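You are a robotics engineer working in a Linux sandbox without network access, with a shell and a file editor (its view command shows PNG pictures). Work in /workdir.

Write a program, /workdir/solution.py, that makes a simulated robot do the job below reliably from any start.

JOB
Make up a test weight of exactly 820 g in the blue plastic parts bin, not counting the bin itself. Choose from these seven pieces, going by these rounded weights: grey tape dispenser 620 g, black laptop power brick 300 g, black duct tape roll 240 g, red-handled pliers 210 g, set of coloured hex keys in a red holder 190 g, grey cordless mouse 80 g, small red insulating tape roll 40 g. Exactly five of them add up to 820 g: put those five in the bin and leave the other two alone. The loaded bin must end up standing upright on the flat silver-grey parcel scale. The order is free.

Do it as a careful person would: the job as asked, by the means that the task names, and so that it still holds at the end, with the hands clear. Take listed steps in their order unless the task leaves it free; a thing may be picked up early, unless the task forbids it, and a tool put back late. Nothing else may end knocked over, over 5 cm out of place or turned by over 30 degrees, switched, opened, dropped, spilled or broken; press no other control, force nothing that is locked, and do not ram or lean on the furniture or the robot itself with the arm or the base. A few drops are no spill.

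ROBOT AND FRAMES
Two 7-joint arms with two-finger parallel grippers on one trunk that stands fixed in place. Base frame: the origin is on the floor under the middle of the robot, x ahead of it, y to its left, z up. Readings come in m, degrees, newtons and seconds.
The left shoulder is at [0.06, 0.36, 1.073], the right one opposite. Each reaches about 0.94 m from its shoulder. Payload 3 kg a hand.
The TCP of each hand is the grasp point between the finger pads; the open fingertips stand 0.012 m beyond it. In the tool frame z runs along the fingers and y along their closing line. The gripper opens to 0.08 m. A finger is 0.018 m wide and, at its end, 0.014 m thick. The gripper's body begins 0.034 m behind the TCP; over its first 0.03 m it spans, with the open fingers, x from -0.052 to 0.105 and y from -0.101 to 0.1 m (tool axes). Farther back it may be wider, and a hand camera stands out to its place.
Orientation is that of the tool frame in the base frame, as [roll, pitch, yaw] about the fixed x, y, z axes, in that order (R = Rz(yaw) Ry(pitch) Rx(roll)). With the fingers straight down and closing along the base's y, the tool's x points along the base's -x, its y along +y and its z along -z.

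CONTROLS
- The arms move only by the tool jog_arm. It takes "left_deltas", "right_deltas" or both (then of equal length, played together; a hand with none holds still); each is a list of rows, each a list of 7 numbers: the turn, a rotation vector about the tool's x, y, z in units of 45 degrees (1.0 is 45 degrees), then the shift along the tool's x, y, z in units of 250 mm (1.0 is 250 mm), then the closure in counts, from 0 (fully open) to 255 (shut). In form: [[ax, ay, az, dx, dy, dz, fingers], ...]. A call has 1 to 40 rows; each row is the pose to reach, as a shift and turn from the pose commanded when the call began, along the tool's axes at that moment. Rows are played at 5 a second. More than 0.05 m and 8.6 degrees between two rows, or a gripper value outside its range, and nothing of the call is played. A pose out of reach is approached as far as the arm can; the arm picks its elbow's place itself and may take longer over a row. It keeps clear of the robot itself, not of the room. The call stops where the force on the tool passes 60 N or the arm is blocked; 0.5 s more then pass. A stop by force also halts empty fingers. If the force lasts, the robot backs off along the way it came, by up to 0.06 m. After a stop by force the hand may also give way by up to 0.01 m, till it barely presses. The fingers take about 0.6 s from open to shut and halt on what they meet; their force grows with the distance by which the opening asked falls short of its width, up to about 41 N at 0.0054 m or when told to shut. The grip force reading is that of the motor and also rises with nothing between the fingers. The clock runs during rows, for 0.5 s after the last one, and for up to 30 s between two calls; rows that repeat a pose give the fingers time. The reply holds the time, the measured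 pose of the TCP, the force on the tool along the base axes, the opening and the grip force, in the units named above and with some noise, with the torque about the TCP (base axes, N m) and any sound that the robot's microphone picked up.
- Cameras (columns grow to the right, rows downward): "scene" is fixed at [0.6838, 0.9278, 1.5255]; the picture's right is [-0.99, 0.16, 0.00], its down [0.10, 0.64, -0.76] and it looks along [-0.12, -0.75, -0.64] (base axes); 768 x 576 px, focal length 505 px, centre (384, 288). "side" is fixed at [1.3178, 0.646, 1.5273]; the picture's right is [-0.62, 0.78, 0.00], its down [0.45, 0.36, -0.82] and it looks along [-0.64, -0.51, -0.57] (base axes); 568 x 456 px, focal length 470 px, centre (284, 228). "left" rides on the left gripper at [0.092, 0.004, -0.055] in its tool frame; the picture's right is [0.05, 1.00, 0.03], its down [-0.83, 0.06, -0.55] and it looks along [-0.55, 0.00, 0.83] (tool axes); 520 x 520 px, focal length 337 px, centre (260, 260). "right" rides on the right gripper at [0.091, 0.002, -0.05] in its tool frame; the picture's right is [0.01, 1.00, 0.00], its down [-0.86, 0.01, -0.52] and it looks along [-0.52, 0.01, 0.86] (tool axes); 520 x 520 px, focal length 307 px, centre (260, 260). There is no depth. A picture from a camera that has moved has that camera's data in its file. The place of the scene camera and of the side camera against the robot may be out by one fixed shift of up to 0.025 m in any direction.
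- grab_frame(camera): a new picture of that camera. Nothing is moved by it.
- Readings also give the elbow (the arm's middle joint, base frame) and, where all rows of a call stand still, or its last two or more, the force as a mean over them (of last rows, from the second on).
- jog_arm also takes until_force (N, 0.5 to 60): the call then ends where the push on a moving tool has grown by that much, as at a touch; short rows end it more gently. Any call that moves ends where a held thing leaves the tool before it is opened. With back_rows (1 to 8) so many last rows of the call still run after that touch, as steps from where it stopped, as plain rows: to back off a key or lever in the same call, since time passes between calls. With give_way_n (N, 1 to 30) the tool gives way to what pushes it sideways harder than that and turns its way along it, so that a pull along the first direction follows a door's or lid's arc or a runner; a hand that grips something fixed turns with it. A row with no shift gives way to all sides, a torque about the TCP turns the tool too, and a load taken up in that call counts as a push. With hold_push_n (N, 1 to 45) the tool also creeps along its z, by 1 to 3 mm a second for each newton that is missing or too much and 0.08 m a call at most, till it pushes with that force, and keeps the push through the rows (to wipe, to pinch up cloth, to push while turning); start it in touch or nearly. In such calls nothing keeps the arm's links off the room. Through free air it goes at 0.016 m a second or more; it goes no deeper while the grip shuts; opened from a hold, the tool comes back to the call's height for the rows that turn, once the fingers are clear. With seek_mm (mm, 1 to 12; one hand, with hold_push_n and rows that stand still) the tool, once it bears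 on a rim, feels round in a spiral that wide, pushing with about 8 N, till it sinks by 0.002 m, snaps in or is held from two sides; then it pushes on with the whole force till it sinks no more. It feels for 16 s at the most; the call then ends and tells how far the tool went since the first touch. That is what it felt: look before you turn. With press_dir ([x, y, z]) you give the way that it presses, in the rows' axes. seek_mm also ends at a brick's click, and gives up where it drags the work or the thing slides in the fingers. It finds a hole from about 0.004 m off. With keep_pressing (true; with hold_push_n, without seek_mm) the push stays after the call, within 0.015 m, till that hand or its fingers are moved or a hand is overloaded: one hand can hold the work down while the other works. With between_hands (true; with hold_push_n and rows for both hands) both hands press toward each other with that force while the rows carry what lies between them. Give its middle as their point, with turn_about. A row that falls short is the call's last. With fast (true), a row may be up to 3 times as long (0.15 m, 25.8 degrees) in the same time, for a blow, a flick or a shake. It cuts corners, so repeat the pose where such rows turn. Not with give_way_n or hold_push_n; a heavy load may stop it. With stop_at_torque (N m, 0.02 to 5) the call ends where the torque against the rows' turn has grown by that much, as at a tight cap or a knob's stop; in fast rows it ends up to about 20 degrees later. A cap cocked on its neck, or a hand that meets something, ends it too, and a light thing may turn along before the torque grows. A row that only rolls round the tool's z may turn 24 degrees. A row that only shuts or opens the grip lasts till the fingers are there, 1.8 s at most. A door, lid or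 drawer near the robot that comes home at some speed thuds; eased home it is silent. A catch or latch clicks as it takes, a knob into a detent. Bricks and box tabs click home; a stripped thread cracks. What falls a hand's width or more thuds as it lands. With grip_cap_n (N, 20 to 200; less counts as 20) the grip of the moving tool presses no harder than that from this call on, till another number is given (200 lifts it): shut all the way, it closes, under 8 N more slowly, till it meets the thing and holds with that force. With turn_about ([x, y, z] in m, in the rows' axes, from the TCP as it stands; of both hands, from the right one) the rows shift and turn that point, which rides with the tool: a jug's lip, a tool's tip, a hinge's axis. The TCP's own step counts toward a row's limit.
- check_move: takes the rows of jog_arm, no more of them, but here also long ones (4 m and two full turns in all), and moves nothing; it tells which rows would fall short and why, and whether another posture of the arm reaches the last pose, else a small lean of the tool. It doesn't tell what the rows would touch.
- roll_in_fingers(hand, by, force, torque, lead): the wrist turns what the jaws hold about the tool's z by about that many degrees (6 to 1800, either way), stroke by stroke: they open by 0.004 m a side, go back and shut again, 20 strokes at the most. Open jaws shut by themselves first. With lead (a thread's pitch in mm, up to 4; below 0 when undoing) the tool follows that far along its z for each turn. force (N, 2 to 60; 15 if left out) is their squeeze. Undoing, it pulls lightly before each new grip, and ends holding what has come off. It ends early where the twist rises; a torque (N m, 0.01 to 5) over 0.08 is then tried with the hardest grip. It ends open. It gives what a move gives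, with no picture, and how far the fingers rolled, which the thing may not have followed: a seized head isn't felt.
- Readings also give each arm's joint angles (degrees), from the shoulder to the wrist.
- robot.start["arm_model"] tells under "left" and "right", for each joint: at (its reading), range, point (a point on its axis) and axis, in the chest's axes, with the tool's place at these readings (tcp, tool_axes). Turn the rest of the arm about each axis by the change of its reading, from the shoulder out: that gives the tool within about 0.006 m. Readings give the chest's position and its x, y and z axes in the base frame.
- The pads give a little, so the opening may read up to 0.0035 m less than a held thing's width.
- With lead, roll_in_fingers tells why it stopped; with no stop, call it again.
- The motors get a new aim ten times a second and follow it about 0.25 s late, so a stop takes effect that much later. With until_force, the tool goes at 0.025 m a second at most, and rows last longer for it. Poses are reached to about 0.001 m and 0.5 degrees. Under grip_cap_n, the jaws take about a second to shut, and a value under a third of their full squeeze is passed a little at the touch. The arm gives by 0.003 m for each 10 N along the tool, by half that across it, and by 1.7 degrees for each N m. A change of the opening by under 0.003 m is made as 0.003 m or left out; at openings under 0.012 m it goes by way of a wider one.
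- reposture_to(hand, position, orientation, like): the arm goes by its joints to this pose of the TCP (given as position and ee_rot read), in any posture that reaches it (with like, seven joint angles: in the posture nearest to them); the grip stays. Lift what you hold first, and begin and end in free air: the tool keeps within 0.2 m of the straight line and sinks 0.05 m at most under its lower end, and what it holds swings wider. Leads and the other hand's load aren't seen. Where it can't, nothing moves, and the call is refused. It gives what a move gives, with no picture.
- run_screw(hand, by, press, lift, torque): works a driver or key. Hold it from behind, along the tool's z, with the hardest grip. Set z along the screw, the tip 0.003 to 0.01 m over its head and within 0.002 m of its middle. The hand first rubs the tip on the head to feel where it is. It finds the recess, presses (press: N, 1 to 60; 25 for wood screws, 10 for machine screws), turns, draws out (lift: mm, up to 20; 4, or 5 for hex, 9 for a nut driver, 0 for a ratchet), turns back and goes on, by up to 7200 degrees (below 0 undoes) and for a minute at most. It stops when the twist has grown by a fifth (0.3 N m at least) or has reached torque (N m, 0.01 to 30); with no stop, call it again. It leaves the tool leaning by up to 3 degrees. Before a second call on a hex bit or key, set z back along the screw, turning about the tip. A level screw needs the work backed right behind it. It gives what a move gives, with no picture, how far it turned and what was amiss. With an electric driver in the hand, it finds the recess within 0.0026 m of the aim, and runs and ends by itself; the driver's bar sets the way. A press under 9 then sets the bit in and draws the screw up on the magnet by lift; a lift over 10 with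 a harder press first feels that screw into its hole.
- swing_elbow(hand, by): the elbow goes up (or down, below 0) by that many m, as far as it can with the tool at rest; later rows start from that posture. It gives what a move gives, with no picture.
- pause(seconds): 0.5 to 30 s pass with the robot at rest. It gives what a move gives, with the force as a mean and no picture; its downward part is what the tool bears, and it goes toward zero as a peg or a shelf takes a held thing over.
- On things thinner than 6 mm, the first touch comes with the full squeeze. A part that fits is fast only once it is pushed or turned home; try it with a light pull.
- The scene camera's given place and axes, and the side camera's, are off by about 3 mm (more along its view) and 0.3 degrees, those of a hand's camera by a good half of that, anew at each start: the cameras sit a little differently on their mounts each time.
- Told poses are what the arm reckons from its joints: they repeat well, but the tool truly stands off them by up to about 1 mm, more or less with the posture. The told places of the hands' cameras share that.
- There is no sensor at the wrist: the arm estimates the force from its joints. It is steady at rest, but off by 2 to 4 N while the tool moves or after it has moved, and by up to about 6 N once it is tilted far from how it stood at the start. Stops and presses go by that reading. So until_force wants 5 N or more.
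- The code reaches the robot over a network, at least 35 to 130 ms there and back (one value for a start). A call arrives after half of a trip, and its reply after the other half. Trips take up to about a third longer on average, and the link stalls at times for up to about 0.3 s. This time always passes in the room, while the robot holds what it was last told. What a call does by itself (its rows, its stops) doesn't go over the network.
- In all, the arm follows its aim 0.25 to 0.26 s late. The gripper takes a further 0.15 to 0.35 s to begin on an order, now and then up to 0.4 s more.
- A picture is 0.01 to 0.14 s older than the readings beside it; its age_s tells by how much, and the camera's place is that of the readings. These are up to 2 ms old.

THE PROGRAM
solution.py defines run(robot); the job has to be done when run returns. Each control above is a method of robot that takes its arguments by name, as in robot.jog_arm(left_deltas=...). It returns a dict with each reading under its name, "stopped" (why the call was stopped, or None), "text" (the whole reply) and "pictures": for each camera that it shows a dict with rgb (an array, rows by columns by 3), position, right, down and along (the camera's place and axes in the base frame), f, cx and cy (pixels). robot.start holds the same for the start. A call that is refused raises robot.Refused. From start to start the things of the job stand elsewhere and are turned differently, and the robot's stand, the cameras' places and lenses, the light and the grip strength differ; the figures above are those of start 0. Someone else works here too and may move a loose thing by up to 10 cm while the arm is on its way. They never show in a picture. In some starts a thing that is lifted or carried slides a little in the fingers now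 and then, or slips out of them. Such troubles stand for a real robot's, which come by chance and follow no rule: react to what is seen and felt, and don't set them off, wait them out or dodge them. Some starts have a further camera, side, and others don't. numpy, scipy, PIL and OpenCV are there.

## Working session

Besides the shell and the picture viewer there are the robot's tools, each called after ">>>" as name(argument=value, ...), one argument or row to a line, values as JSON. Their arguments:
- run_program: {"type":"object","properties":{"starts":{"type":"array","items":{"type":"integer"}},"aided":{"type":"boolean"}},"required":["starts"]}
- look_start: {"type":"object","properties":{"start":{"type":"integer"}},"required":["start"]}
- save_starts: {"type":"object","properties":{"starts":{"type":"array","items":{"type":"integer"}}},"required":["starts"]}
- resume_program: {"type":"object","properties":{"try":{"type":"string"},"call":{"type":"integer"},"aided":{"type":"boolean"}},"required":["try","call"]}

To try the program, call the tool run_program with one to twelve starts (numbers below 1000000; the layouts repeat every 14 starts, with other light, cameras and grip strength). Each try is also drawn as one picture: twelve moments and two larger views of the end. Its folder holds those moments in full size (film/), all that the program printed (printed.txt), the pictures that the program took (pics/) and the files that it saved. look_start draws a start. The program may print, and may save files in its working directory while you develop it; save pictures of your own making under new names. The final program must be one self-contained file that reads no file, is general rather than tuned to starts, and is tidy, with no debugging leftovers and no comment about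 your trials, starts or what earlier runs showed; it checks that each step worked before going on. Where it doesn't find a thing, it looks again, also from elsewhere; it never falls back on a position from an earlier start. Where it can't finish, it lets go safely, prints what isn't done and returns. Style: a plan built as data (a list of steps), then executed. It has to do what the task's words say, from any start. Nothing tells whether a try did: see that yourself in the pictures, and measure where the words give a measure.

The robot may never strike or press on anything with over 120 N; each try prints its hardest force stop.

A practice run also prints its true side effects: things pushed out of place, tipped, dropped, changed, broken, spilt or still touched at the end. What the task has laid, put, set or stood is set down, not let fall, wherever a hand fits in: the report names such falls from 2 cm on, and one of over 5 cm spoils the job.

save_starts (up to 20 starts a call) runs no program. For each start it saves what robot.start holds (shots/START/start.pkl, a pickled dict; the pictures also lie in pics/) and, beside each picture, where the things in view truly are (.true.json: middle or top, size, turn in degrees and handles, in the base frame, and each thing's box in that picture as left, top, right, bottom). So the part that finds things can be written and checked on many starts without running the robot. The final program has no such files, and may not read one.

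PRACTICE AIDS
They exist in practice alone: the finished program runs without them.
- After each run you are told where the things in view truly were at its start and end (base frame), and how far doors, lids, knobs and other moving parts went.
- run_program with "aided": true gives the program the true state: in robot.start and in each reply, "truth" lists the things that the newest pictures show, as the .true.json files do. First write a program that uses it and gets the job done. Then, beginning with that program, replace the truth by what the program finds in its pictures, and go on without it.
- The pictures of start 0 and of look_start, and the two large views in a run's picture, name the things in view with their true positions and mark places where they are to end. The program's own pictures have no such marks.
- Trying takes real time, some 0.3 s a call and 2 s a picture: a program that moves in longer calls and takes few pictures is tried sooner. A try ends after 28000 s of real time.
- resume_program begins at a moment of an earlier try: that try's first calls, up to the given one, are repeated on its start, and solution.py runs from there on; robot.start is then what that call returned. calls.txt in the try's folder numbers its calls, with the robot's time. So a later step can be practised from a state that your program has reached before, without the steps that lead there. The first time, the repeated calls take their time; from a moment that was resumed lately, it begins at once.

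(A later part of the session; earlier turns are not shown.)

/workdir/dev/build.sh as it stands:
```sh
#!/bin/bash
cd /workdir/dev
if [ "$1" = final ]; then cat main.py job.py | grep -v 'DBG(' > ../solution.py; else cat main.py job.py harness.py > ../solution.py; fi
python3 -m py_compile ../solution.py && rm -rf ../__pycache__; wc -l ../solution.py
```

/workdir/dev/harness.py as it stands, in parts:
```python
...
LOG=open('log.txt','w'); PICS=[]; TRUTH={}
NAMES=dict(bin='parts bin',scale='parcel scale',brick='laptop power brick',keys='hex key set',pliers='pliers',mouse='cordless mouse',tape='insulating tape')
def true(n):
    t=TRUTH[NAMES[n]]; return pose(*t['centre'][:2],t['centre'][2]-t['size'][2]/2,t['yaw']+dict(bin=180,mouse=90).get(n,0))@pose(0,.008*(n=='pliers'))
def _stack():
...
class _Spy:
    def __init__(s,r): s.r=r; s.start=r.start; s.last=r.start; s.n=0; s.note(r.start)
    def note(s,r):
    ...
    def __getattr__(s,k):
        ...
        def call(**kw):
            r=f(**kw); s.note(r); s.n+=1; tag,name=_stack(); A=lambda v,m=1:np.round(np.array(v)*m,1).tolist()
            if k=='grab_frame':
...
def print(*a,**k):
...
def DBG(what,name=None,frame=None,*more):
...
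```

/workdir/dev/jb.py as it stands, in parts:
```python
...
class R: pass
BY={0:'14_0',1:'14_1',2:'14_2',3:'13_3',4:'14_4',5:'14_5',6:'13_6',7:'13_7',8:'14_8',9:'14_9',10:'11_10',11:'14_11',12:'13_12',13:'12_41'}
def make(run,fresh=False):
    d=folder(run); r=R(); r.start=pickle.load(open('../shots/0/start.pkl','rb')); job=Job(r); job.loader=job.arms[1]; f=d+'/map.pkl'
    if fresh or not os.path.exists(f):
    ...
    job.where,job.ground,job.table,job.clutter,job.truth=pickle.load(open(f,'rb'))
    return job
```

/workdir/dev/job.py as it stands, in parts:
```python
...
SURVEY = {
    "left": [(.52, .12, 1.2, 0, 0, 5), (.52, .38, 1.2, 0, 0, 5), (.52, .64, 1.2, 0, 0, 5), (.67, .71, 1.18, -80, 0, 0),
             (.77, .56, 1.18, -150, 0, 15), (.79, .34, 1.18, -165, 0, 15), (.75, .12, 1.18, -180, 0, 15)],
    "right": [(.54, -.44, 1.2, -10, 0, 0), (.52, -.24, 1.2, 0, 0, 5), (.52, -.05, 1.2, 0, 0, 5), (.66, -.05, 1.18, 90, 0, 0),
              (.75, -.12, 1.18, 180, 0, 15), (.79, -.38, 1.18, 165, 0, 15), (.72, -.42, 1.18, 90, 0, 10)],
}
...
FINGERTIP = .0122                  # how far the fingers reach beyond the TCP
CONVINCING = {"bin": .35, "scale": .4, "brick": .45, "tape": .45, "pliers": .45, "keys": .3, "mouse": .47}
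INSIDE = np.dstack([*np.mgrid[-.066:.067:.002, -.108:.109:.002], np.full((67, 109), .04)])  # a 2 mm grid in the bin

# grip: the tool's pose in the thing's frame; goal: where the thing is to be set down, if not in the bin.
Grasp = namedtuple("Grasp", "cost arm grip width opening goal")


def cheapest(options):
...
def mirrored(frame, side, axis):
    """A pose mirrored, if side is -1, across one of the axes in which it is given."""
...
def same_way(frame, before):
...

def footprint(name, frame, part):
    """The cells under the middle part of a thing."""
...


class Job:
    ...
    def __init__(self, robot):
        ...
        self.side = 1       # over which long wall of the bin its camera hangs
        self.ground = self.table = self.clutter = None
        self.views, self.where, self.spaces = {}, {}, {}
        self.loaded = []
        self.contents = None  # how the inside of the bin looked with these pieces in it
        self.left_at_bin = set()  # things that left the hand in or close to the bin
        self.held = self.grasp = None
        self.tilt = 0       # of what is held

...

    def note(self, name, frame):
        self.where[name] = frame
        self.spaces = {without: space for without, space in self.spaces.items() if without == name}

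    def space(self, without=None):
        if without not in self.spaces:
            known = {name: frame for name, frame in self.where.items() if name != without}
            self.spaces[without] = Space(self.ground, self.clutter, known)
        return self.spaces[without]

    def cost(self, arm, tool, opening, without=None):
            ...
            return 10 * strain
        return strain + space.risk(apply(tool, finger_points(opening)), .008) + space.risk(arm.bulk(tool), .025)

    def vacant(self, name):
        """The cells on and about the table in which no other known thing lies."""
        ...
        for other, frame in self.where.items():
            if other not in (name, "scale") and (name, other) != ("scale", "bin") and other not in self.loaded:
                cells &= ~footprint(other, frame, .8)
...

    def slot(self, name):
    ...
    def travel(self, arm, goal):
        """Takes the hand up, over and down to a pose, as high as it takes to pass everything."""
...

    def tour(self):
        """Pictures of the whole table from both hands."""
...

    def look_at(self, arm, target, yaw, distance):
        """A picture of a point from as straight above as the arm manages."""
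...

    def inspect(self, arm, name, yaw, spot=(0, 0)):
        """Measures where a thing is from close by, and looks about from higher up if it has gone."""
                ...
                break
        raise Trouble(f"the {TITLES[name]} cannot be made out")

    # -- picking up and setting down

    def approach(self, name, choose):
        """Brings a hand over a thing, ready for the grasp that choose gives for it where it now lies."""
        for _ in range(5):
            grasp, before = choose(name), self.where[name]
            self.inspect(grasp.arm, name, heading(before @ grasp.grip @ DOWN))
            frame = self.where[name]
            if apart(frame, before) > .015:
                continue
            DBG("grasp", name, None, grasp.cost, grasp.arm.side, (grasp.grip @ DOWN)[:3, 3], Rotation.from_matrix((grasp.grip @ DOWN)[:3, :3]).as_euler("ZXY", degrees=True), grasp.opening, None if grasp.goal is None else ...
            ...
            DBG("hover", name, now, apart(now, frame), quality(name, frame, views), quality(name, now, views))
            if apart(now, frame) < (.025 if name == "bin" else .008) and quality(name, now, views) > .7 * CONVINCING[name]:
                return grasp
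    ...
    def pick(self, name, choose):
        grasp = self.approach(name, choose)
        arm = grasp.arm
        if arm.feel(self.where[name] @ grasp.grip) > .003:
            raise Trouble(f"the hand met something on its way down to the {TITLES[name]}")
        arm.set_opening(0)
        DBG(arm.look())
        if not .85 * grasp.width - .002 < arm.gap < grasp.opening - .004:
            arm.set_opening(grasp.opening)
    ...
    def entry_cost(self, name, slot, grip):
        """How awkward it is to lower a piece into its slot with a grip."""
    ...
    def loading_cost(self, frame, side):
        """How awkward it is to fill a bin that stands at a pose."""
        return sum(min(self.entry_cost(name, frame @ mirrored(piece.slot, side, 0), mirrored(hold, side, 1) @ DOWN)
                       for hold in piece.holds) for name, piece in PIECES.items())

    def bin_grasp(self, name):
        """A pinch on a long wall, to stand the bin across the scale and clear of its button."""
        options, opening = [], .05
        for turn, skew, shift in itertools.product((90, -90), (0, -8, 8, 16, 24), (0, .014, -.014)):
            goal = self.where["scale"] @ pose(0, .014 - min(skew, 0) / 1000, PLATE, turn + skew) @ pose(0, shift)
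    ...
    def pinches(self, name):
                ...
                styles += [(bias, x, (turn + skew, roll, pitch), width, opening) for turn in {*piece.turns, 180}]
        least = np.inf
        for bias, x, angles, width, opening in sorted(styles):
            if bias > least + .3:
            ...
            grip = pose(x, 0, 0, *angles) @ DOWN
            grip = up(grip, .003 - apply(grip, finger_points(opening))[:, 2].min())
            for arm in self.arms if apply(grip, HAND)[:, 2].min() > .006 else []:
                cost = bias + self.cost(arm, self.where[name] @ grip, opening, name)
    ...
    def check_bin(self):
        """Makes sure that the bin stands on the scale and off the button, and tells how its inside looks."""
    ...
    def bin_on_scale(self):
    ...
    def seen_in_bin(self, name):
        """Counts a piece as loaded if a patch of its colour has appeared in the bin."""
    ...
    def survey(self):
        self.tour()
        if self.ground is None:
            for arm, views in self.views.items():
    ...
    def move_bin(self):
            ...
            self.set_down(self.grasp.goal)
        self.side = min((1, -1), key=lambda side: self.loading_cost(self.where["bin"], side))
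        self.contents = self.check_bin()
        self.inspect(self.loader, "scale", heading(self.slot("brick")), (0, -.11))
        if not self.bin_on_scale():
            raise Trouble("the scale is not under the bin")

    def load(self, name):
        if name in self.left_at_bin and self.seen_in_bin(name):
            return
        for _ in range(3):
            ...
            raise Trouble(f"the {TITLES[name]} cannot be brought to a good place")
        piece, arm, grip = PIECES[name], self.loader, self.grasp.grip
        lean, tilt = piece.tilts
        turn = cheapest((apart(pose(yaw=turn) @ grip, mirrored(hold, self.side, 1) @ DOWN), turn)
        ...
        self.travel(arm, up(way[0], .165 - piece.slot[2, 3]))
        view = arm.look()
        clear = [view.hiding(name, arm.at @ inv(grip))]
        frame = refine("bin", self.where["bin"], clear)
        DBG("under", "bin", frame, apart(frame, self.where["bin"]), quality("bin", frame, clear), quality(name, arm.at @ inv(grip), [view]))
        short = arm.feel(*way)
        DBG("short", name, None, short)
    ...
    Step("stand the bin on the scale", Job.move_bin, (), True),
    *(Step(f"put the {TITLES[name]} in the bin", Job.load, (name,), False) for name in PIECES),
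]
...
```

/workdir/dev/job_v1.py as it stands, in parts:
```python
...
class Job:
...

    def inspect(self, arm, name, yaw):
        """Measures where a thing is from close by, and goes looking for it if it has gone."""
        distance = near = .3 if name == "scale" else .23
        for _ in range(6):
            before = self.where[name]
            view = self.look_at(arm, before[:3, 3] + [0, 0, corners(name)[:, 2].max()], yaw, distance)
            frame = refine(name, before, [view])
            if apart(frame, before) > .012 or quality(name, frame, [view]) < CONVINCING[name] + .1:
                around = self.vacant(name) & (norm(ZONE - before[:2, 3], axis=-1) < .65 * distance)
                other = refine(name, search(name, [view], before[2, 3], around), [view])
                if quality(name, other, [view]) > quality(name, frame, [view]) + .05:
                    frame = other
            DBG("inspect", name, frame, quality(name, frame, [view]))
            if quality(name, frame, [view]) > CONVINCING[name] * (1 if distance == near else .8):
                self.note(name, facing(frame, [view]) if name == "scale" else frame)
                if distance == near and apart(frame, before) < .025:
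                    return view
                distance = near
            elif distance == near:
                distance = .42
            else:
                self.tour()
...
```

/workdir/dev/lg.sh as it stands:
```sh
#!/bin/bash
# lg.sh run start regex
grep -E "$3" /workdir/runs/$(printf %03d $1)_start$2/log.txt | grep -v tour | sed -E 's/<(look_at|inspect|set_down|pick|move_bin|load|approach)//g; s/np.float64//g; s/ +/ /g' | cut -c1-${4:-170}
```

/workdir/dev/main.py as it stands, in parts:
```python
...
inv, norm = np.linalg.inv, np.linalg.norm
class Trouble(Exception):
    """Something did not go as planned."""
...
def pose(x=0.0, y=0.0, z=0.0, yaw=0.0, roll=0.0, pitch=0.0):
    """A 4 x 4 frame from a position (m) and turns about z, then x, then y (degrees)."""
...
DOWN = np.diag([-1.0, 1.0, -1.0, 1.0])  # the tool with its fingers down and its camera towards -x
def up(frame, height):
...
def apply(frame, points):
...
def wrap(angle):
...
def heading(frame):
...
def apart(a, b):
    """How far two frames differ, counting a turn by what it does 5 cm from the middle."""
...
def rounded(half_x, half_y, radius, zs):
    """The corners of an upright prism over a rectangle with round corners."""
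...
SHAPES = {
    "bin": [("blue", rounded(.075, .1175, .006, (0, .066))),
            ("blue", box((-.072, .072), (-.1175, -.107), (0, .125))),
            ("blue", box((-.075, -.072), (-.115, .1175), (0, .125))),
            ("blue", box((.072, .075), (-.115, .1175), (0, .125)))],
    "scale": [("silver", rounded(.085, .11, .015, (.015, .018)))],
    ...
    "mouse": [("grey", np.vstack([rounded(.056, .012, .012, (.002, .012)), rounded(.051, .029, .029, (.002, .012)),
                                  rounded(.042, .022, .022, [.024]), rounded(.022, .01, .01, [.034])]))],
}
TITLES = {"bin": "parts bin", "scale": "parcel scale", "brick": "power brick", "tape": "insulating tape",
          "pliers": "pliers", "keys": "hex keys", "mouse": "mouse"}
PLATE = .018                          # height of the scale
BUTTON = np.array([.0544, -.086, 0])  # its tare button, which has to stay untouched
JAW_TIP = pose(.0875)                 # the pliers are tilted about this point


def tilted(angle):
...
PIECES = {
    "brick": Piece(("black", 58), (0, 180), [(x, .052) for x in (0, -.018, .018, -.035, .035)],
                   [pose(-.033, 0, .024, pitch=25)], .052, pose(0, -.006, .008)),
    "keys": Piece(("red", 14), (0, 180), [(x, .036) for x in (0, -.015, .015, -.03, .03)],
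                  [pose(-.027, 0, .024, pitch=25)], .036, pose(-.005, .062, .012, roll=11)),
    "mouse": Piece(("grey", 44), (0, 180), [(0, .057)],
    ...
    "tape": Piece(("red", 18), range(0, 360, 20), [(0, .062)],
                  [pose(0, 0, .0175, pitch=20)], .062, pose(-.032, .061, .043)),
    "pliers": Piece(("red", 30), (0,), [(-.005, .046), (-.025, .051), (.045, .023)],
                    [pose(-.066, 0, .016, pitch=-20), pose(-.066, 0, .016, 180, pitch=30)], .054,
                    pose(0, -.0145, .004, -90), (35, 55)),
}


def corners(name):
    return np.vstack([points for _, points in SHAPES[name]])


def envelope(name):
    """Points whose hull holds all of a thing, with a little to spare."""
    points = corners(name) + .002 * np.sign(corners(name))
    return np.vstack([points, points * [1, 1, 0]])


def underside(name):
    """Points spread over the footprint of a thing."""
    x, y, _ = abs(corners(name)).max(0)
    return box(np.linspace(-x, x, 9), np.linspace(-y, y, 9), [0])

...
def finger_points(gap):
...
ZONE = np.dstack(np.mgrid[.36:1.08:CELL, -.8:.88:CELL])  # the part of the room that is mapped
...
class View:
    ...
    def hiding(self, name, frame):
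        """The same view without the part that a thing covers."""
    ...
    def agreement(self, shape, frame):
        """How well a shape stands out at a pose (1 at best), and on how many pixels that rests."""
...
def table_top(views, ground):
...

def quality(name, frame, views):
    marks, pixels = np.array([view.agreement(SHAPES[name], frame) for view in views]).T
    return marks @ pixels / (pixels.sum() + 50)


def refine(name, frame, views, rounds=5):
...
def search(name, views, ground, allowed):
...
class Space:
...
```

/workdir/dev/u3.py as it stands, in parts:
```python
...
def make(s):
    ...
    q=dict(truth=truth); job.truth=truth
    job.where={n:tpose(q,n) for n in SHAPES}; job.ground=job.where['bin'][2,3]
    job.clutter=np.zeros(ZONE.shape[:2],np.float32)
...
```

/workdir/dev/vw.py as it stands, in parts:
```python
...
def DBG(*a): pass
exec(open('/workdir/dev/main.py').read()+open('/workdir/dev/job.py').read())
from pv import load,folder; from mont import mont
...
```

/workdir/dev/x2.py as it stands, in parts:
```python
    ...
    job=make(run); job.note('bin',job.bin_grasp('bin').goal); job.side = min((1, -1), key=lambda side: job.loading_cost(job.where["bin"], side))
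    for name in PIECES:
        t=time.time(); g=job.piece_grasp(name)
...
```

```bash
cd /workdir/dev && cat > ed.py <<'E'
class F:
    def __init__(s,f): s.f=f; s.t=open(f).read()
    def sub(s,old,new,n=1):
        assert s.t.count(old)==n,(old,s.t.count(old)); s.t=s.t.replace(old,new)
    def between(s,a,b,new):
        i=s.t.index(a); k=s.t.index(b,i); s.t=s.t[:i]+new+s.t[k:]
    def save(s): open(s.f,'w').write(s.t)
m=F('/workdir/dev/main.py'); j=F('/workdir/dev/job.py'); h=F('/workdir/dev/harness.py')
def save(): m.save(); j.save(); h.save()
E
python3 - <<'E'
from ed import *
m.sub('''                                  rounded(.042, .022, .022, [.024]), rounded(.022, .01, .01, [.034])]))],
''','''                                  rounded(.042, .022, .022, [.024]), rounded(.022, .01, .01, [.034])]))],
    "brick on edge": [("black", rounded(.067, .0135, .005, (.017, .051)))],
    "keys on edge": [("red", rounded(.0525, .014, .004, (.031, .036)))],
''')
m.between('TITLES = {','PLATE = ','''TITLES = {"bin": "parts bin", "scale": "parcel scale", "brick": "power brick", "tape": "insulating tape",
          "pliers": "pliers", "keys": "hex keys", "mouse": "mouse"}
# How well a shape must stand out in a close view to be believed.
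CONVINCING = {"bin": .35, "scale": .35, "brick": .45, "tape": .45, "pliers": .45, "keys": .3, "mouse": .47,
              "brick on edge": .5, "keys on edge": .55}
''')
m.sub('[pose(0, 0, .0175, pitch=20)], .062','[pose(0, 0, .0175, pitch=pitch) for pitch in (16, 0)], .062')
m.sub('''                    pose(0, -.0145, .004, -90), (35, 55)),
}

''','''                    pose(0, -.0145, .004, -90), (35, 55)),
}
LOADING_ORDER = list(PIECES)
PIECES["brick on edge"] = PIECES["brick"]._replace(
    patch=("black", 34), pinches=[(0, .028)], holds=[pose(-.025, 0, .04, pitch=15)], width=.028)
PIECES["keys on edge"] = PIECES["keys"]._replace(
    pinches=[(x, .028) for x in (0, -.025, .025)], holds=[pose(-.027, 0, .028, pitch=22)], width=.028)


def kind(name):
    """The thing that a name stands for, whichever face it lies on."""
    return name.split()[0]


def title(name):
    return TITLES[kind(name)]

''')
m.sub('''def quality(name, frame, views):
    marks, pixels = np.array([view.agreement(SHAPES[name], frame) for view in views]).T
    return marks @ pixels / (pixels.sum() + 50)
''','''def quality(name, frame, views):
    """How well the views bear out a thing's pose: 1 or more is convincing."""
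    marks, pixels = np.array([view.agreement(SHAPES[name], frame) for view in views]).T
    return marks @ pixels / (pixels.sum() + 50) / CONVINCING[name]
''')
j.between('CONVINCING = {','INSIDE = ','')
j.t=j.t.replace('{TITLES[name]}','{title(name)}')
j.sub('''Grasp = namedtuple("Grasp", "cost arm grip width opening goal")
''','''Grasp = namedtuple("Grasp", "cost arm grip width opening goal")
Fit = namedtuple("Fit", "quality name frame")
''')
j.sub('''def footprint(name''','''def around(frame, radius):
    return norm(ZONE - frame[:2, 3], axis=-1) < radius


def footprint(name''')
j.between('    def note(self','    def space(self','''    def note(self, name, frame):
        self.where = {other: place for other, place in self.where.items() if kind(other) != kind(name)} | {name: frame}
        self.spaces = {without: space for without, space in self.spaces.items() if without == name}

    def as_it_lies(self, name):
        return next(other for other in self.where if kind(other) == kind(name))

''')
j.sub('''        return strain + space.risk(apply(tool, finger_points(opening)), .008) + space.risk(arm.bulk(tool), .025)
''','''        bulk = arm.bulk(tool)
        overhang = max(self.ends[0] - bulk[:, 1].min(), bulk[:, 1].max() - self.ends[1])
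        return (strain + space.risk(apply(tool, finger_points(opening)), .008) + space.risk(bulk, .025)
                + max(0, overhang / .03 - 1) ** 2)
''')
j.sub('''        self.ground = self.table = self.clutter = None
''','''        self.ground = self.table = self.clutter = None
        self.ends = None    # of the table along y; there may be walls beyond them
''')
j.sub('''            if other not in (name, "scale") and (name, other) != ("scale", "bin") and other not in self.loaded:''','''            if kind(other) not in (kind(name), "scale") and (name, other) != ("scale", "bin") and other not in self.loaded:''')
j.between('    def tour(self','    def look_at(self','''    def tour(self, arm):
        """Pictures from all round an arm's half of the table."""
        views = []
        for place in SURVEY[arm.side]:
            self.travel(arm, pose(*place) @ DOWN)
            if arm.opening < arm.OPEN - .002:
                arm.set_opening(arm.OPEN)
            views.append(arm.look())
        return views

    def fit(self, name, frame, views):
        """Fits a thing to the views, at the height of what it stands on."""
        if name != "scale" and "scale" in self.where:
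            on_scale = (abs(apply(inv(self.where["scale"]), frame[:3, 3]))[:2] < corners("scale").max(0)[:2]).all()
            frame = up(frame, self.ground + PLATE * on_scale - frame[2, 3])
        frame = refine(name, frame, views)
        return Fit(quality(name, frame, views), name, frame)

    def locate(self, name, views, before, radius):
        """The best fit of a thing, on any of its faces, within a radius of where it was before, if that is known."""
        if name != "bin":
            views = [view.hiding("bin", self.where["bin"]) for view in views]
        allowed, fits = self.vacant(name), []
        if before is not None:
            allowed &= around(before, min(radius, .14) if name == "scale" else radius)
            fits.append(self.fit(name, before, views))
            if fits[0].quality > 1.25 and apart(fits[0].frame, before) < .012:
                return fits[0]
        for face in SHAPES:
            if kind(face) == kind(name):
                fits.append(self.fit(face, search(face, views, self.ground, allowed), views))
                if fits[-1].quality > .8:
                    allowed = around(fits[-1].frame, .04)
        best = max(fits, key=lambda fit: fit.quality + .1 * (fit is fits[0]))
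        if name == "scale" and before is None:
            return best._replace(frame=facing(best.frame, views))
        return best if before is None or name in ("bin", "pliers") else best._replace(frame=same_way(best.frame, before))

    def map_table(self):
        """Finds the things in the pictures of the last tours, and what else is in the way."""
        views = sum(self.views.values(), [])
        self.table = table_top(views, self.ground)
        self.ends = ZONE[self.table][:, 1].min(), ZONE[self.table][:, 1].max()
        names = [self.as_it_lies(name) if self.where else name for name in TITLES]
        before, self.where = self.where, {name: self.where[name] for name in self.loaded}
        for name in names:
            if name not in self.loaded:
                fit = self.locate(name, views, before.get(name), 2)
                self.note(fit.name, fit.frame)
                DBG("survey", fit.name, fit.frame, fit.quality)
        self.clutter, self.spaces = clutter_map(views, self.ground, self.table, self.where), {}

''')
j.between('    def inspect(self','    # -- picking up','''    def inspect(self, arm, name, yaw):
        """Measures where a thing is from close by, and looks about from higher up if it has gone."""
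        distance = near = .34 if name == "scale" else .23
        for _ in range(5):
            name = self.as_it_lies(name)
            before = self.where[name]
            view = self.look_at(arm, up(before, corners(name)[:, 2].max())[:3, 3], yaw, distance)
            fit = self.locate(name, [view], before, .65 * distance)
            DBG("inspect", fit.name, fit.frame, fit.quality)
            if fit.quality > (1 if distance == near else .8):
                self.note(fit.name, fit.frame)
                if distance == near and apart(fit.frame, before) < .025:
                    return view
                distance = near
            elif distance == near:
                distance = .44
            else:
                break
        raise Trouble(f"the {title(name)} cannot be made out")

''')
j.sub('''            grasp, before = choose(name), self.where[name]
            self.inspect(grasp.arm, name, heading(before @ grasp.grip @ DOWN))
            frame = self.where[name]
            if apart(frame, before) > .015:
''','''            name = self.as_it_lies(name)
            grasp, before = choose(name), self.where[name]
            self.inspect(grasp.arm, name, heading(before @ grasp.grip @ DOWN))
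            frame = self.where.get(name)
            if frame is None or apart(frame, before) > .015:
''')
j.sub('> .7 * CONVINCING[name]:','> .7:')
j.sub('''        grasp = self.approach(name, choose)
        arm = grasp.arm
''','''        grasp = self.approach(name, choose)
        name, arm = self.as_it_lies(name), grasp.arm
''')
j.sub('''        return sum(min(self.entry_cost(name, frame @ mirrored(piece.slot, side, 0), mirrored(hold, side, 1) @ DOWN)
                       for hold in piece.holds) for name, piece in PIECES.items())''','''        return sum(min(self.entry_cost(name, frame @ mirrored(PIECES[name].slot, side, 0), mirrored(hold, side, 1) @ DOWN)
                       for hold in PIECES[name].holds) for name in LOADING_ORDER)''')
j.sub('(0, .014, -.014)):','(0, .012, -.012, .024, -.024)):')
j.sub('''        self.tour()
''','''        self.views = {arm: self.tour(arm) for arm in self.arms}
''')
j.sub('''        self.side = min((1, -1), key=lambda side: self.loading_cost(self.where["bin"], side))
        self.contents = self.check_bin()
        self.inspect(self.loader, "scale", heading(self.slot("brick")), (0, -.11))
        if not self.bin_on_scale():
            raise Trouble("the scale is not under the bin")
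''','''            self.survey()
        self.side = min((1, -1), key=lambda side: self.loading_cost(self.where["bin"], side))
        self.contents = self.check_bin()
''')
j.sub('''        if name in self.left_at_bin and self.seen_in_bin(name):
''','''        name = self.as_it_lies(name)
        if name in self.left_at_bin and self.seen_in_bin(name):
''')
j.sub('''        piece, arm, grip = PIECES[name], self.loader, self.grasp.grip
''','''        name, piece, arm, grip = self.held, PIECES[self.held], self.loader, self.grasp.grip
''')
j.sub('False) for name in PIECES)','False) for name in LOADING_ORDER)')
j.sub('''            grip = up(grip, .003 - apply(grip, finger_points(opening))[:, 2].min())
''','''            grip = up(grip, max(.003, height - .033) - apply(grip, finger_points(opening))[:, 2].min())
''')
j.sub('''        least = np.inf
''','''        least, height = np.inf, corners(name)[:, 2].max()
''')
h.sub("NAMES=dict(bin='parts bin',scale='parcel scale',brick='laptop power brick',keys='hex key set',pliers='pliers',mouse='cordless mouse',tape='insulating tape')","NAMES=dict(bin='parts bin',scale='parcel scale',brick='laptop power brick',keys='hex key set',pliers='pliers',mouse='cordless mouse',tape='insulating tape')\nNAMES.update({n:NAMES[kind(n)] for n in SHAPES}); DROP=0.0")
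h.sub("def __init__(s,r): s.r=r;","def __init__(s,r): s.rng=np.random.default_rng(int(r.start['left_position'][0]*1e4)); s.drops={}; s.r=r;")
h.sub("            r=f(**kw); s.note(r); s.n+=1; tag,name=_stack();","""            tag,name=_stack(); key=next(iter(kw))
            if k=='jog_arm' and tag.startswith(('travel<load','travel<set_down','travel<put_in')) and kw[key][0][6]==255 and len(kw[key])>6 and s.drops.get(kind(name),0)<2 and s.rng.random()<DROP:
                s.drops[kind(name)]=s.drops.get(kind(name),0)+1; n=int(s.rng.integers(2,len(kw[key])-2)); R=kw[key]; c=key.split('_')[0]
                o=int(max(0,255*(1-(s.last[c+'_finger_gap']+.004)/.08))); w=s.rng.choice([-1,0,1,1,-1])*.18
                f(**{key:R[:n]}); f(**{key:[[w*min(i,4),0,0,0,0,0,o] for i in range(1,8)]}); r=f(**{key:[[-w*i,0,0,0,0,0,255] for i in range(1,5)]}); r['stopped']='forced drop): the held thing'; s.n+=2
            else: r=f(**kw)
            s.note(r); s.n+=1;""")
save()
E
sed -i 's/for name in PIECES:/for name in LOADING_ORDER:/' x2.py; sed -i 's/for n in SHAPES}/for n in TITLES}/; s/job.loader=job.arms\[1\]/job.loader=job.arms[1]; job.ends=(-.7,.9)/' u3.py
python3 - <<'E'
s=open('/workdir/dev/jb.py').read().replace("    return job","    job.ends=ZONE[job.table][:,1].min(),.88\n    return job"); open('/workdir/dev/jb.py','w').write(s)
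E
cat > x6.py <<'E'
from jb import *
import time
for L,run in BY.items():
    job=make(run); t=time.time(); g=job.bin_grasp('bin'); a=job.loader; side=min((1,-1),key=lambda s:job.loading_cost(g.goal,s))
    Ts=[min((g.goal@mirrored(p.slot,side,0)@tilted(p.tilts[0])@mirrored(h,side,1)@DOWN for h in p.holds),key=a.strain) for n in LOADING_ORDER for p in [PIECES[n]]]
    print(L,'%.2f'%g.cost,(inv(job.where['scale'])@g.goal)[:2,3],round(wrap(heading(g.goal)-heading(job.where['scale']))),side,'stretch %.3f twist %.0f over %.3f'%(max(map(a.stretch,Ts)),max(abs(a.twist(T)) for T in Ts),max(job.ends[0]-a.bulk(T)[:,1].min() for T in Ts+[g.goal@g.grip])),'%.1fs'%(time.time()-t))
E
./build.sh; python3 x6.py
```

```text
1236 ../solution.py
0 0.47 [0.022 0.024] 114 -1 stretch 0.701 twist 86 over 0.008 0.4s
1 0.11 [-0.     0.014] 90 -1 stretch 0.666 twist 93 over -0.044 0.4s
2 0.17 [-0.024  0.014] -90 -1 stretch 0.604 twist 58 over 0.034 0.4s
3 0.20 [0.    0.014] 90 -1 stretch 0.628 twist 52 over 0.018 0.4s
4 0.22 [-0.024  0.014] -90 -1 stretch 0.655 twist 88 over 0.035 0.4s
5 0.03 [0.    0.014] -90 -1 stretch 0.643 twist 63 over 0.011 0.4s
6 0.08 [0.    0.014] 90 -1 stretch 0.577 twist 79 over 0.026 0.4s
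7 0.17 [0.    0.014] -90 -1 stretch 0.660 twist 60 over 0.032 0.4s
8 0.24 [0.    0.014] -90 -1 stretch 0.663 twist 54 over -0.008 0.4s
9 0.03 [0.    0.014] -90 1 stretch 0.646 twist 63 over -0.026 0.4s
10 0.04 [0.    0.014] -90 1 stretch 0.611 twist 68 over -0.006 0.4s
11 0.16 [0.    0.014] 90 1 stretch 0.666 twist 93 over 0.019 0.4s
12 0.24 [-0.     0.014] -90 -1 stretch 0.653 twist 61 over 0.035 0.4s
13 0.02 [0.    0.014] 90 1 stretch 0.549 twist 57 over -0.030 0.4s
```

```bash
cd /workdir/dev && python3 - <<'E'
from ed import *
j.sub('max(0, overhang / .03 - 1) ** 2','(max(0, overhang - .045) / .02) ** 2'); save()
E
cat > x7.py <<'E'
from jb import *
for L,run in BY.items():
    job=make(run); V=[v.hiding('bin',job.where['bin']) for v in views(folder(run).split('/')[-1],r'^#(\d|1[0-3]) ')]; o=[]
    for n in('keys','brick','mouse','pliers','tape'):
        al=job.vacant(n)&~around(job.where[n],.1 if n!='pliers' else .15)
        o.append('%s %.2f'%(n,quality(n,job.where[n],V)))
        for f in SHAPES:
            if kind(f)==n:
                o.append('F%.2f'%quality(f,search(f,V,job.ground,al),V))
                if f!=n: o.append('S%.2f'%quality(f,search(f,V,job.ground,around(job.where[n],.04)),V))
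    print(L,*o,flush=True)
E
time python3 x7.py; for s in 1 2 4 5 12; do ./lg.sh 15 $s '## (under|short|loaded)' 130 | sed -E 's/at \[[^]]*\] -?[0-9]+//; s/## //' | paste - - - | cut -c1-210; done
```

```text
0 keys 1.17 F0.44 F0.29 S0.25 brick 1.33 F0.33 F0.50 S0.64 mouse 1.41 F0.56 pliers 1.44 F0.46 tape 1.66 F0.51
1 keys 1.39 F0.58 F0.21 S0.22 brick 1.28 F0.31 F0.40 S0.53 mouse 1.33 F0.65 pliers 1.45 F0.59 tape 1.84 F0.34
2 keys 1.36 F0.48 F0.18 S0.21 brick 1.41 F0.47 F0.57 S0.73 mouse 1.40 F0.50 pliers 1.47 F0.40 tape 1.80 F0.54
3 keys 1.37 F0.48 F0.24 S0.20 brick 1.26 F0.40 F0.48 S0.50 mouse 1.42 F0.62 pliers 1.44 F0.50 tape 1.71 F0.28
4 keys 1.20 F0.43 F0.16 S0.24 brick 1.43 F0.56 F0.58 S0.61 mouse 1.20 F0.54 pliers 1.32 F0.52 tape 1.61 F0.41
5 keys 1.16 F0.44 F0.21 S0.23 brick 1.28 F0.58 F0.58 S0.60 mouse 1.23 F0.56 pliers 1.38 F0.58 tape 1.47 F0.35
6 keys 1.22 F0.58 F0.23 S0.22 brick 1.09 F0.45 F0.53 S0.72 mouse 1.28 F0.58 pliers 1.37 F0.59 tape 1.68 F0.29
7 keys 1.38 F0.53 F0.32 S0.22 brick 1.14 F0.33 F0.26 S0.67 mouse 1.22 F0.67 pliers 1.42 F0.57 tape 1.80 F0.22
8 keys 1.11 F0.48 F0.22 S0.20 brick 1.32 F0.30 F0.61 S0.66 mouse 1.14 F0.54 pliers 1.31 F0.47 tape 1.40 F0.25
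9 keys 1.25 F0.56 F0.25 S0.26 brick 1.21 F0.53 F0.57 S0.60 mouse 1.07 F0.49 pliers 1.50 F0.60 tape 1.73 F0.30
10 keys 1.19 F0.61 F0.22 S0.24 brick 0.73 F0.37 F0.39 S0.58 mouse 1.09 F0.88 pliers 1.43 F0.77 tape 1.69 F0.56
11 keys 1.22 F0.32 F0.21 S0.20 brick 1.26 F0.38 F0.44 S0.55 mouse 1.08 F0.57 pliers 1.36 F0.62 tape 1.64 F0.19
12 keys 0.76 F0.51 F0.28 S0.15 brick 1.30 F0.39 F0.44 S0.55 mouse 1.23 F0.59 pliers 1.29 F0.71 tape 1.40 F0.40
13 keys 0.97 F0.61 F0.15 S0.21 brick 1.33 F0.33 F0.62 S0.73 mouse 1.09 F0.59 pliers 1.25 F0.45 tape 1.67 F0.24
 under bin  err [0.4 2.1 0.8] -0 0.002 0.319 0.584	 short brick -0.001	 loaded brick  err [0.7 0. 5.3] -0 in bin [-1. -5. 17.] tilt 0 0.979
 under bin  err [-3.2 2.4 0.8] -0 0.004 0.354 0.439	 short keys -0.0	 loaded keys  err [-2. 2.3 9.3] 179 in bin [ 7. 62. 17.] tilt 0 1.003
 under bin  err [1.1 1.9 0.8] 0 0.002 0.495 0.647	 short mouse -0.001	 loaded mouse  err [0.1 1.8 5.3] -1 in bin [ 6. -8. 49.] tilt 0 0.937
 under bin  err [-3.8 1.6 0.8] 0 0.004 0.358 0.779	 short tape 0.0	 loaded tape  err [-0.5 -1.1 11.8] 49 in bin [32. 63. 41.] tilt 0 0.858
 under bin  err [10. 11.1 0.8] -0 0.014 0.652 0.507	 short pliers 0.003	 loaded pliers  err [ 16.7 15.5 -43.7] -2 in bin [ -8. -37. 56.] tilt 37 1.125
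 under bin  err [ 1.9 -0. 0.3] 0 0.003 0.466 0.71	 short brick -0.001	 loaded brick  err [-1.8 -0.1 4.8] -180 in bin [-1. -6. 19.] tilt 0 1.025
 under bin  err [10. -1.2 1.3] -2 0.012 0.324 0.344	 short keys -0.0	 loaded keys  err [ 3.5 -1.2 8.8] -180 in bin [ 9. 61. 19.] tilt 0 1.251
 under bin  err [-0.5 -0.4 1.3] 0 0.001 0.597 0.638	 short mouse -0.001	 loaded mouse  err [-3.1 -1.9 5.8] -179 in bin [ 3. -10. 49.] tilt 0 1.104
 under bin  err [4.7 0.7 1.3] 0 0.006 0.206 0.786	 short tape 0.0	 loaded tape  err [-0. 0.8 12.3] 132 in bin [33. 62. 41.] tilt 0 0.9
 under bin  err [ 1.2 -20.1 1.3] -0 0.021 0.685 0.52	 short pliers -0.0	 loaded pliers  err [ 2.7 -20.5 -39.2] 0 in bin [ -5. -35. 52.] tilt 30 1.101
 under bin  err [ 3.2 2.8 -0.4] 1 0.005 0.537 0.743	 short brick -0.0	 loaded brick  err [1.7 0.8 4.1] 180 in bin [ 2. -6. 17.] tilt 0 0.983
 under bin  err [ 9.8 5. -0.4] -3 0.013 0.421 0.373	 short keys 0.003	 loaded keys  err [ 2.6 -0.8 8.1] 180 in bin [ 7. 60. 17.] tilt 0 1.303
 under bin  err [ 0.5 0.6 -0.4] -0 0.001 0.706 0.665	 short mouse 0.0	 loaded mouse  err [-0.5 0.7 5.1] -1 in bin [ 5. -7. 48.] tilt 0 0.996
 under bin  err [12.8 7.3 -0.4] -3 0.017 0.336 0.788	 short tape -0.001	 loaded tape  err [-0.5 0.8 10.6] 54 in bin [32. 62. 41.] tilt 0 0.944
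 under bin  err [-0.3 -0.9 -0.4] -0 0.001 0.527 0.614	 short pliers 0.0	 loaded pliers  err [ 9.5 -17.5 -40.9] 1 in bin [-10. -34. 52.] tilt 32 1.019
 under bin  err [-1.3 4.4 0.4] 1 0.005 0.463 0.731	 short brick -0.0	 loaded brick  err [-1.5 1. 4.9] -178 in bin [ 1. -5. 18.] tilt 0 0.988
 under bin  err [-1. 2.2 0.4] 1 0.002 0.592 0.674	 short mouse -0.0	 loaded mouse  err [-0.4 0.3 4.9] 179 in bin [ 6. -8. 49.] tilt 0 0.841
 under bin  err [1.2 1.6 0.4] 1 0.003 0.367 0.7	 short tape 0.0	 loaded tape  err [ 0.7 0.1 39.4] 14 in bin [32. 60. 14.] tilt 0 0.887
 under bin  err [8.8 0.7 0.4] 1 0.01 0.913 0.514	 short pliers 0.002	 loaded pliers  err [ 20.8 0.8 -42.1] -0 in bin [-10. -36. 54.] tilt 32 1.172
 under bin  err [-2.1 2.1 -0.3] -0 0.002 0.48 0.581	 short brick -0.0	 loaded brick  err [-1.1 0.7 4.2] 2 in bin [-0. -7. 17.] tilt 0 0.988
 under bin  err [-6.3 4.1 -0.3] -0 0.006 0.503 0.209	 short keys -0.001	 loaded keys  err [1. 2.4 8.2] -179 in bin [ 6. 59. 17.] tilt 0 0.846
 under bin  err [-6.5 1.5 -0.3] 0 0.005 0.427 0.606	 short mouse -0.0	 loaded mouse  err [1.6 2.4 5.2] 0 in bin [ 6. -12. 48.] tilt 0 0.929
 under bin  err [ 0.1 0.8 -0.3] 0 0.002 0.219 0.622	 short tape 0.001	 loaded tape  err [-0.6 -0.4 10.7] 51 in bin [31. 60. 41.] tilt 0 0.847
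 under bin  err [-8.8 0.3 -0.3] 0 0.007 0.76 0.37	 short pliers -0.0	 loaded pliers  err [ 19. -8.9 -29.8] -21 in bin [-22. -35. 41.] tilt 32 1.464
real	1m32.478s
user	1m32.263s
sys	0m0.372s
```

```bash
cd /workdir/dev && python3 - <<'E'
from ed import *
j.sub('''        for face in SHAPES:
            if kind(face) == kind(name):
                fits.append(self.fit(face, search(face, views, self.ground, allowed), views))
                if fits[-1].quality > .8:
                    allowed = around(fits[-1].frame, .04)
''','''        fits += [self.fit(face, search(face, views, self.ground, allowed), views)
                 for face in SHAPES if kind(face) == kind(name)]
''')
j.between('''        view = arm.look()
        clear = [view.hiding(name''','        short = arm.feel(*way)','        DBG(arm.look())\n')
j.sub('''        self.contents = self.check_bin()
''','''        contents = self.check_bin()
        self.contents = self.contents or contents
''')
j.sub('''        self.side = min((1, -1), key=lambda side: self.loading_cost(self.where["bin"], side))
''','''        if not self.loaded:
            self.side = min((1, -1), key=lambda side: self.loading_cost(self.where["bin"], side))
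''')
j.sub('''        name = self.as_it_lies(name)
        if name in self.left_at_bin''','''        if not self.bin_checked:
            self.move_bin()
        name = self.as_it_lies(name)
        if name in self.left_at_bin''')
j.sub('''        if not self.bin_on_scale():
            raise Trouble("the bin does not stand well on the scale")
''','''        self.bin_checked = self.bin_on_scale()
        if not self.bin_checked:
            raise Trouble("the bin does not stand well on the scale")
''')
j.sub('''        self.views = {arm: self.tour(arm) for arm in self.arms}
''','''        self.bin_checked = False
        self.views = {arm: self.tour(arm) for arm in self.arms}
''')
j.sub('''        self.held = self.grasp = None
''','''        self.bin_checked = False  # from close by, since the last survey
        self.held = self.grasp = None
''')
h.sub('DROP=0.0','DROP=0.6')
save()
E
./build.sh
```

```text
1237 ../solution.py
```

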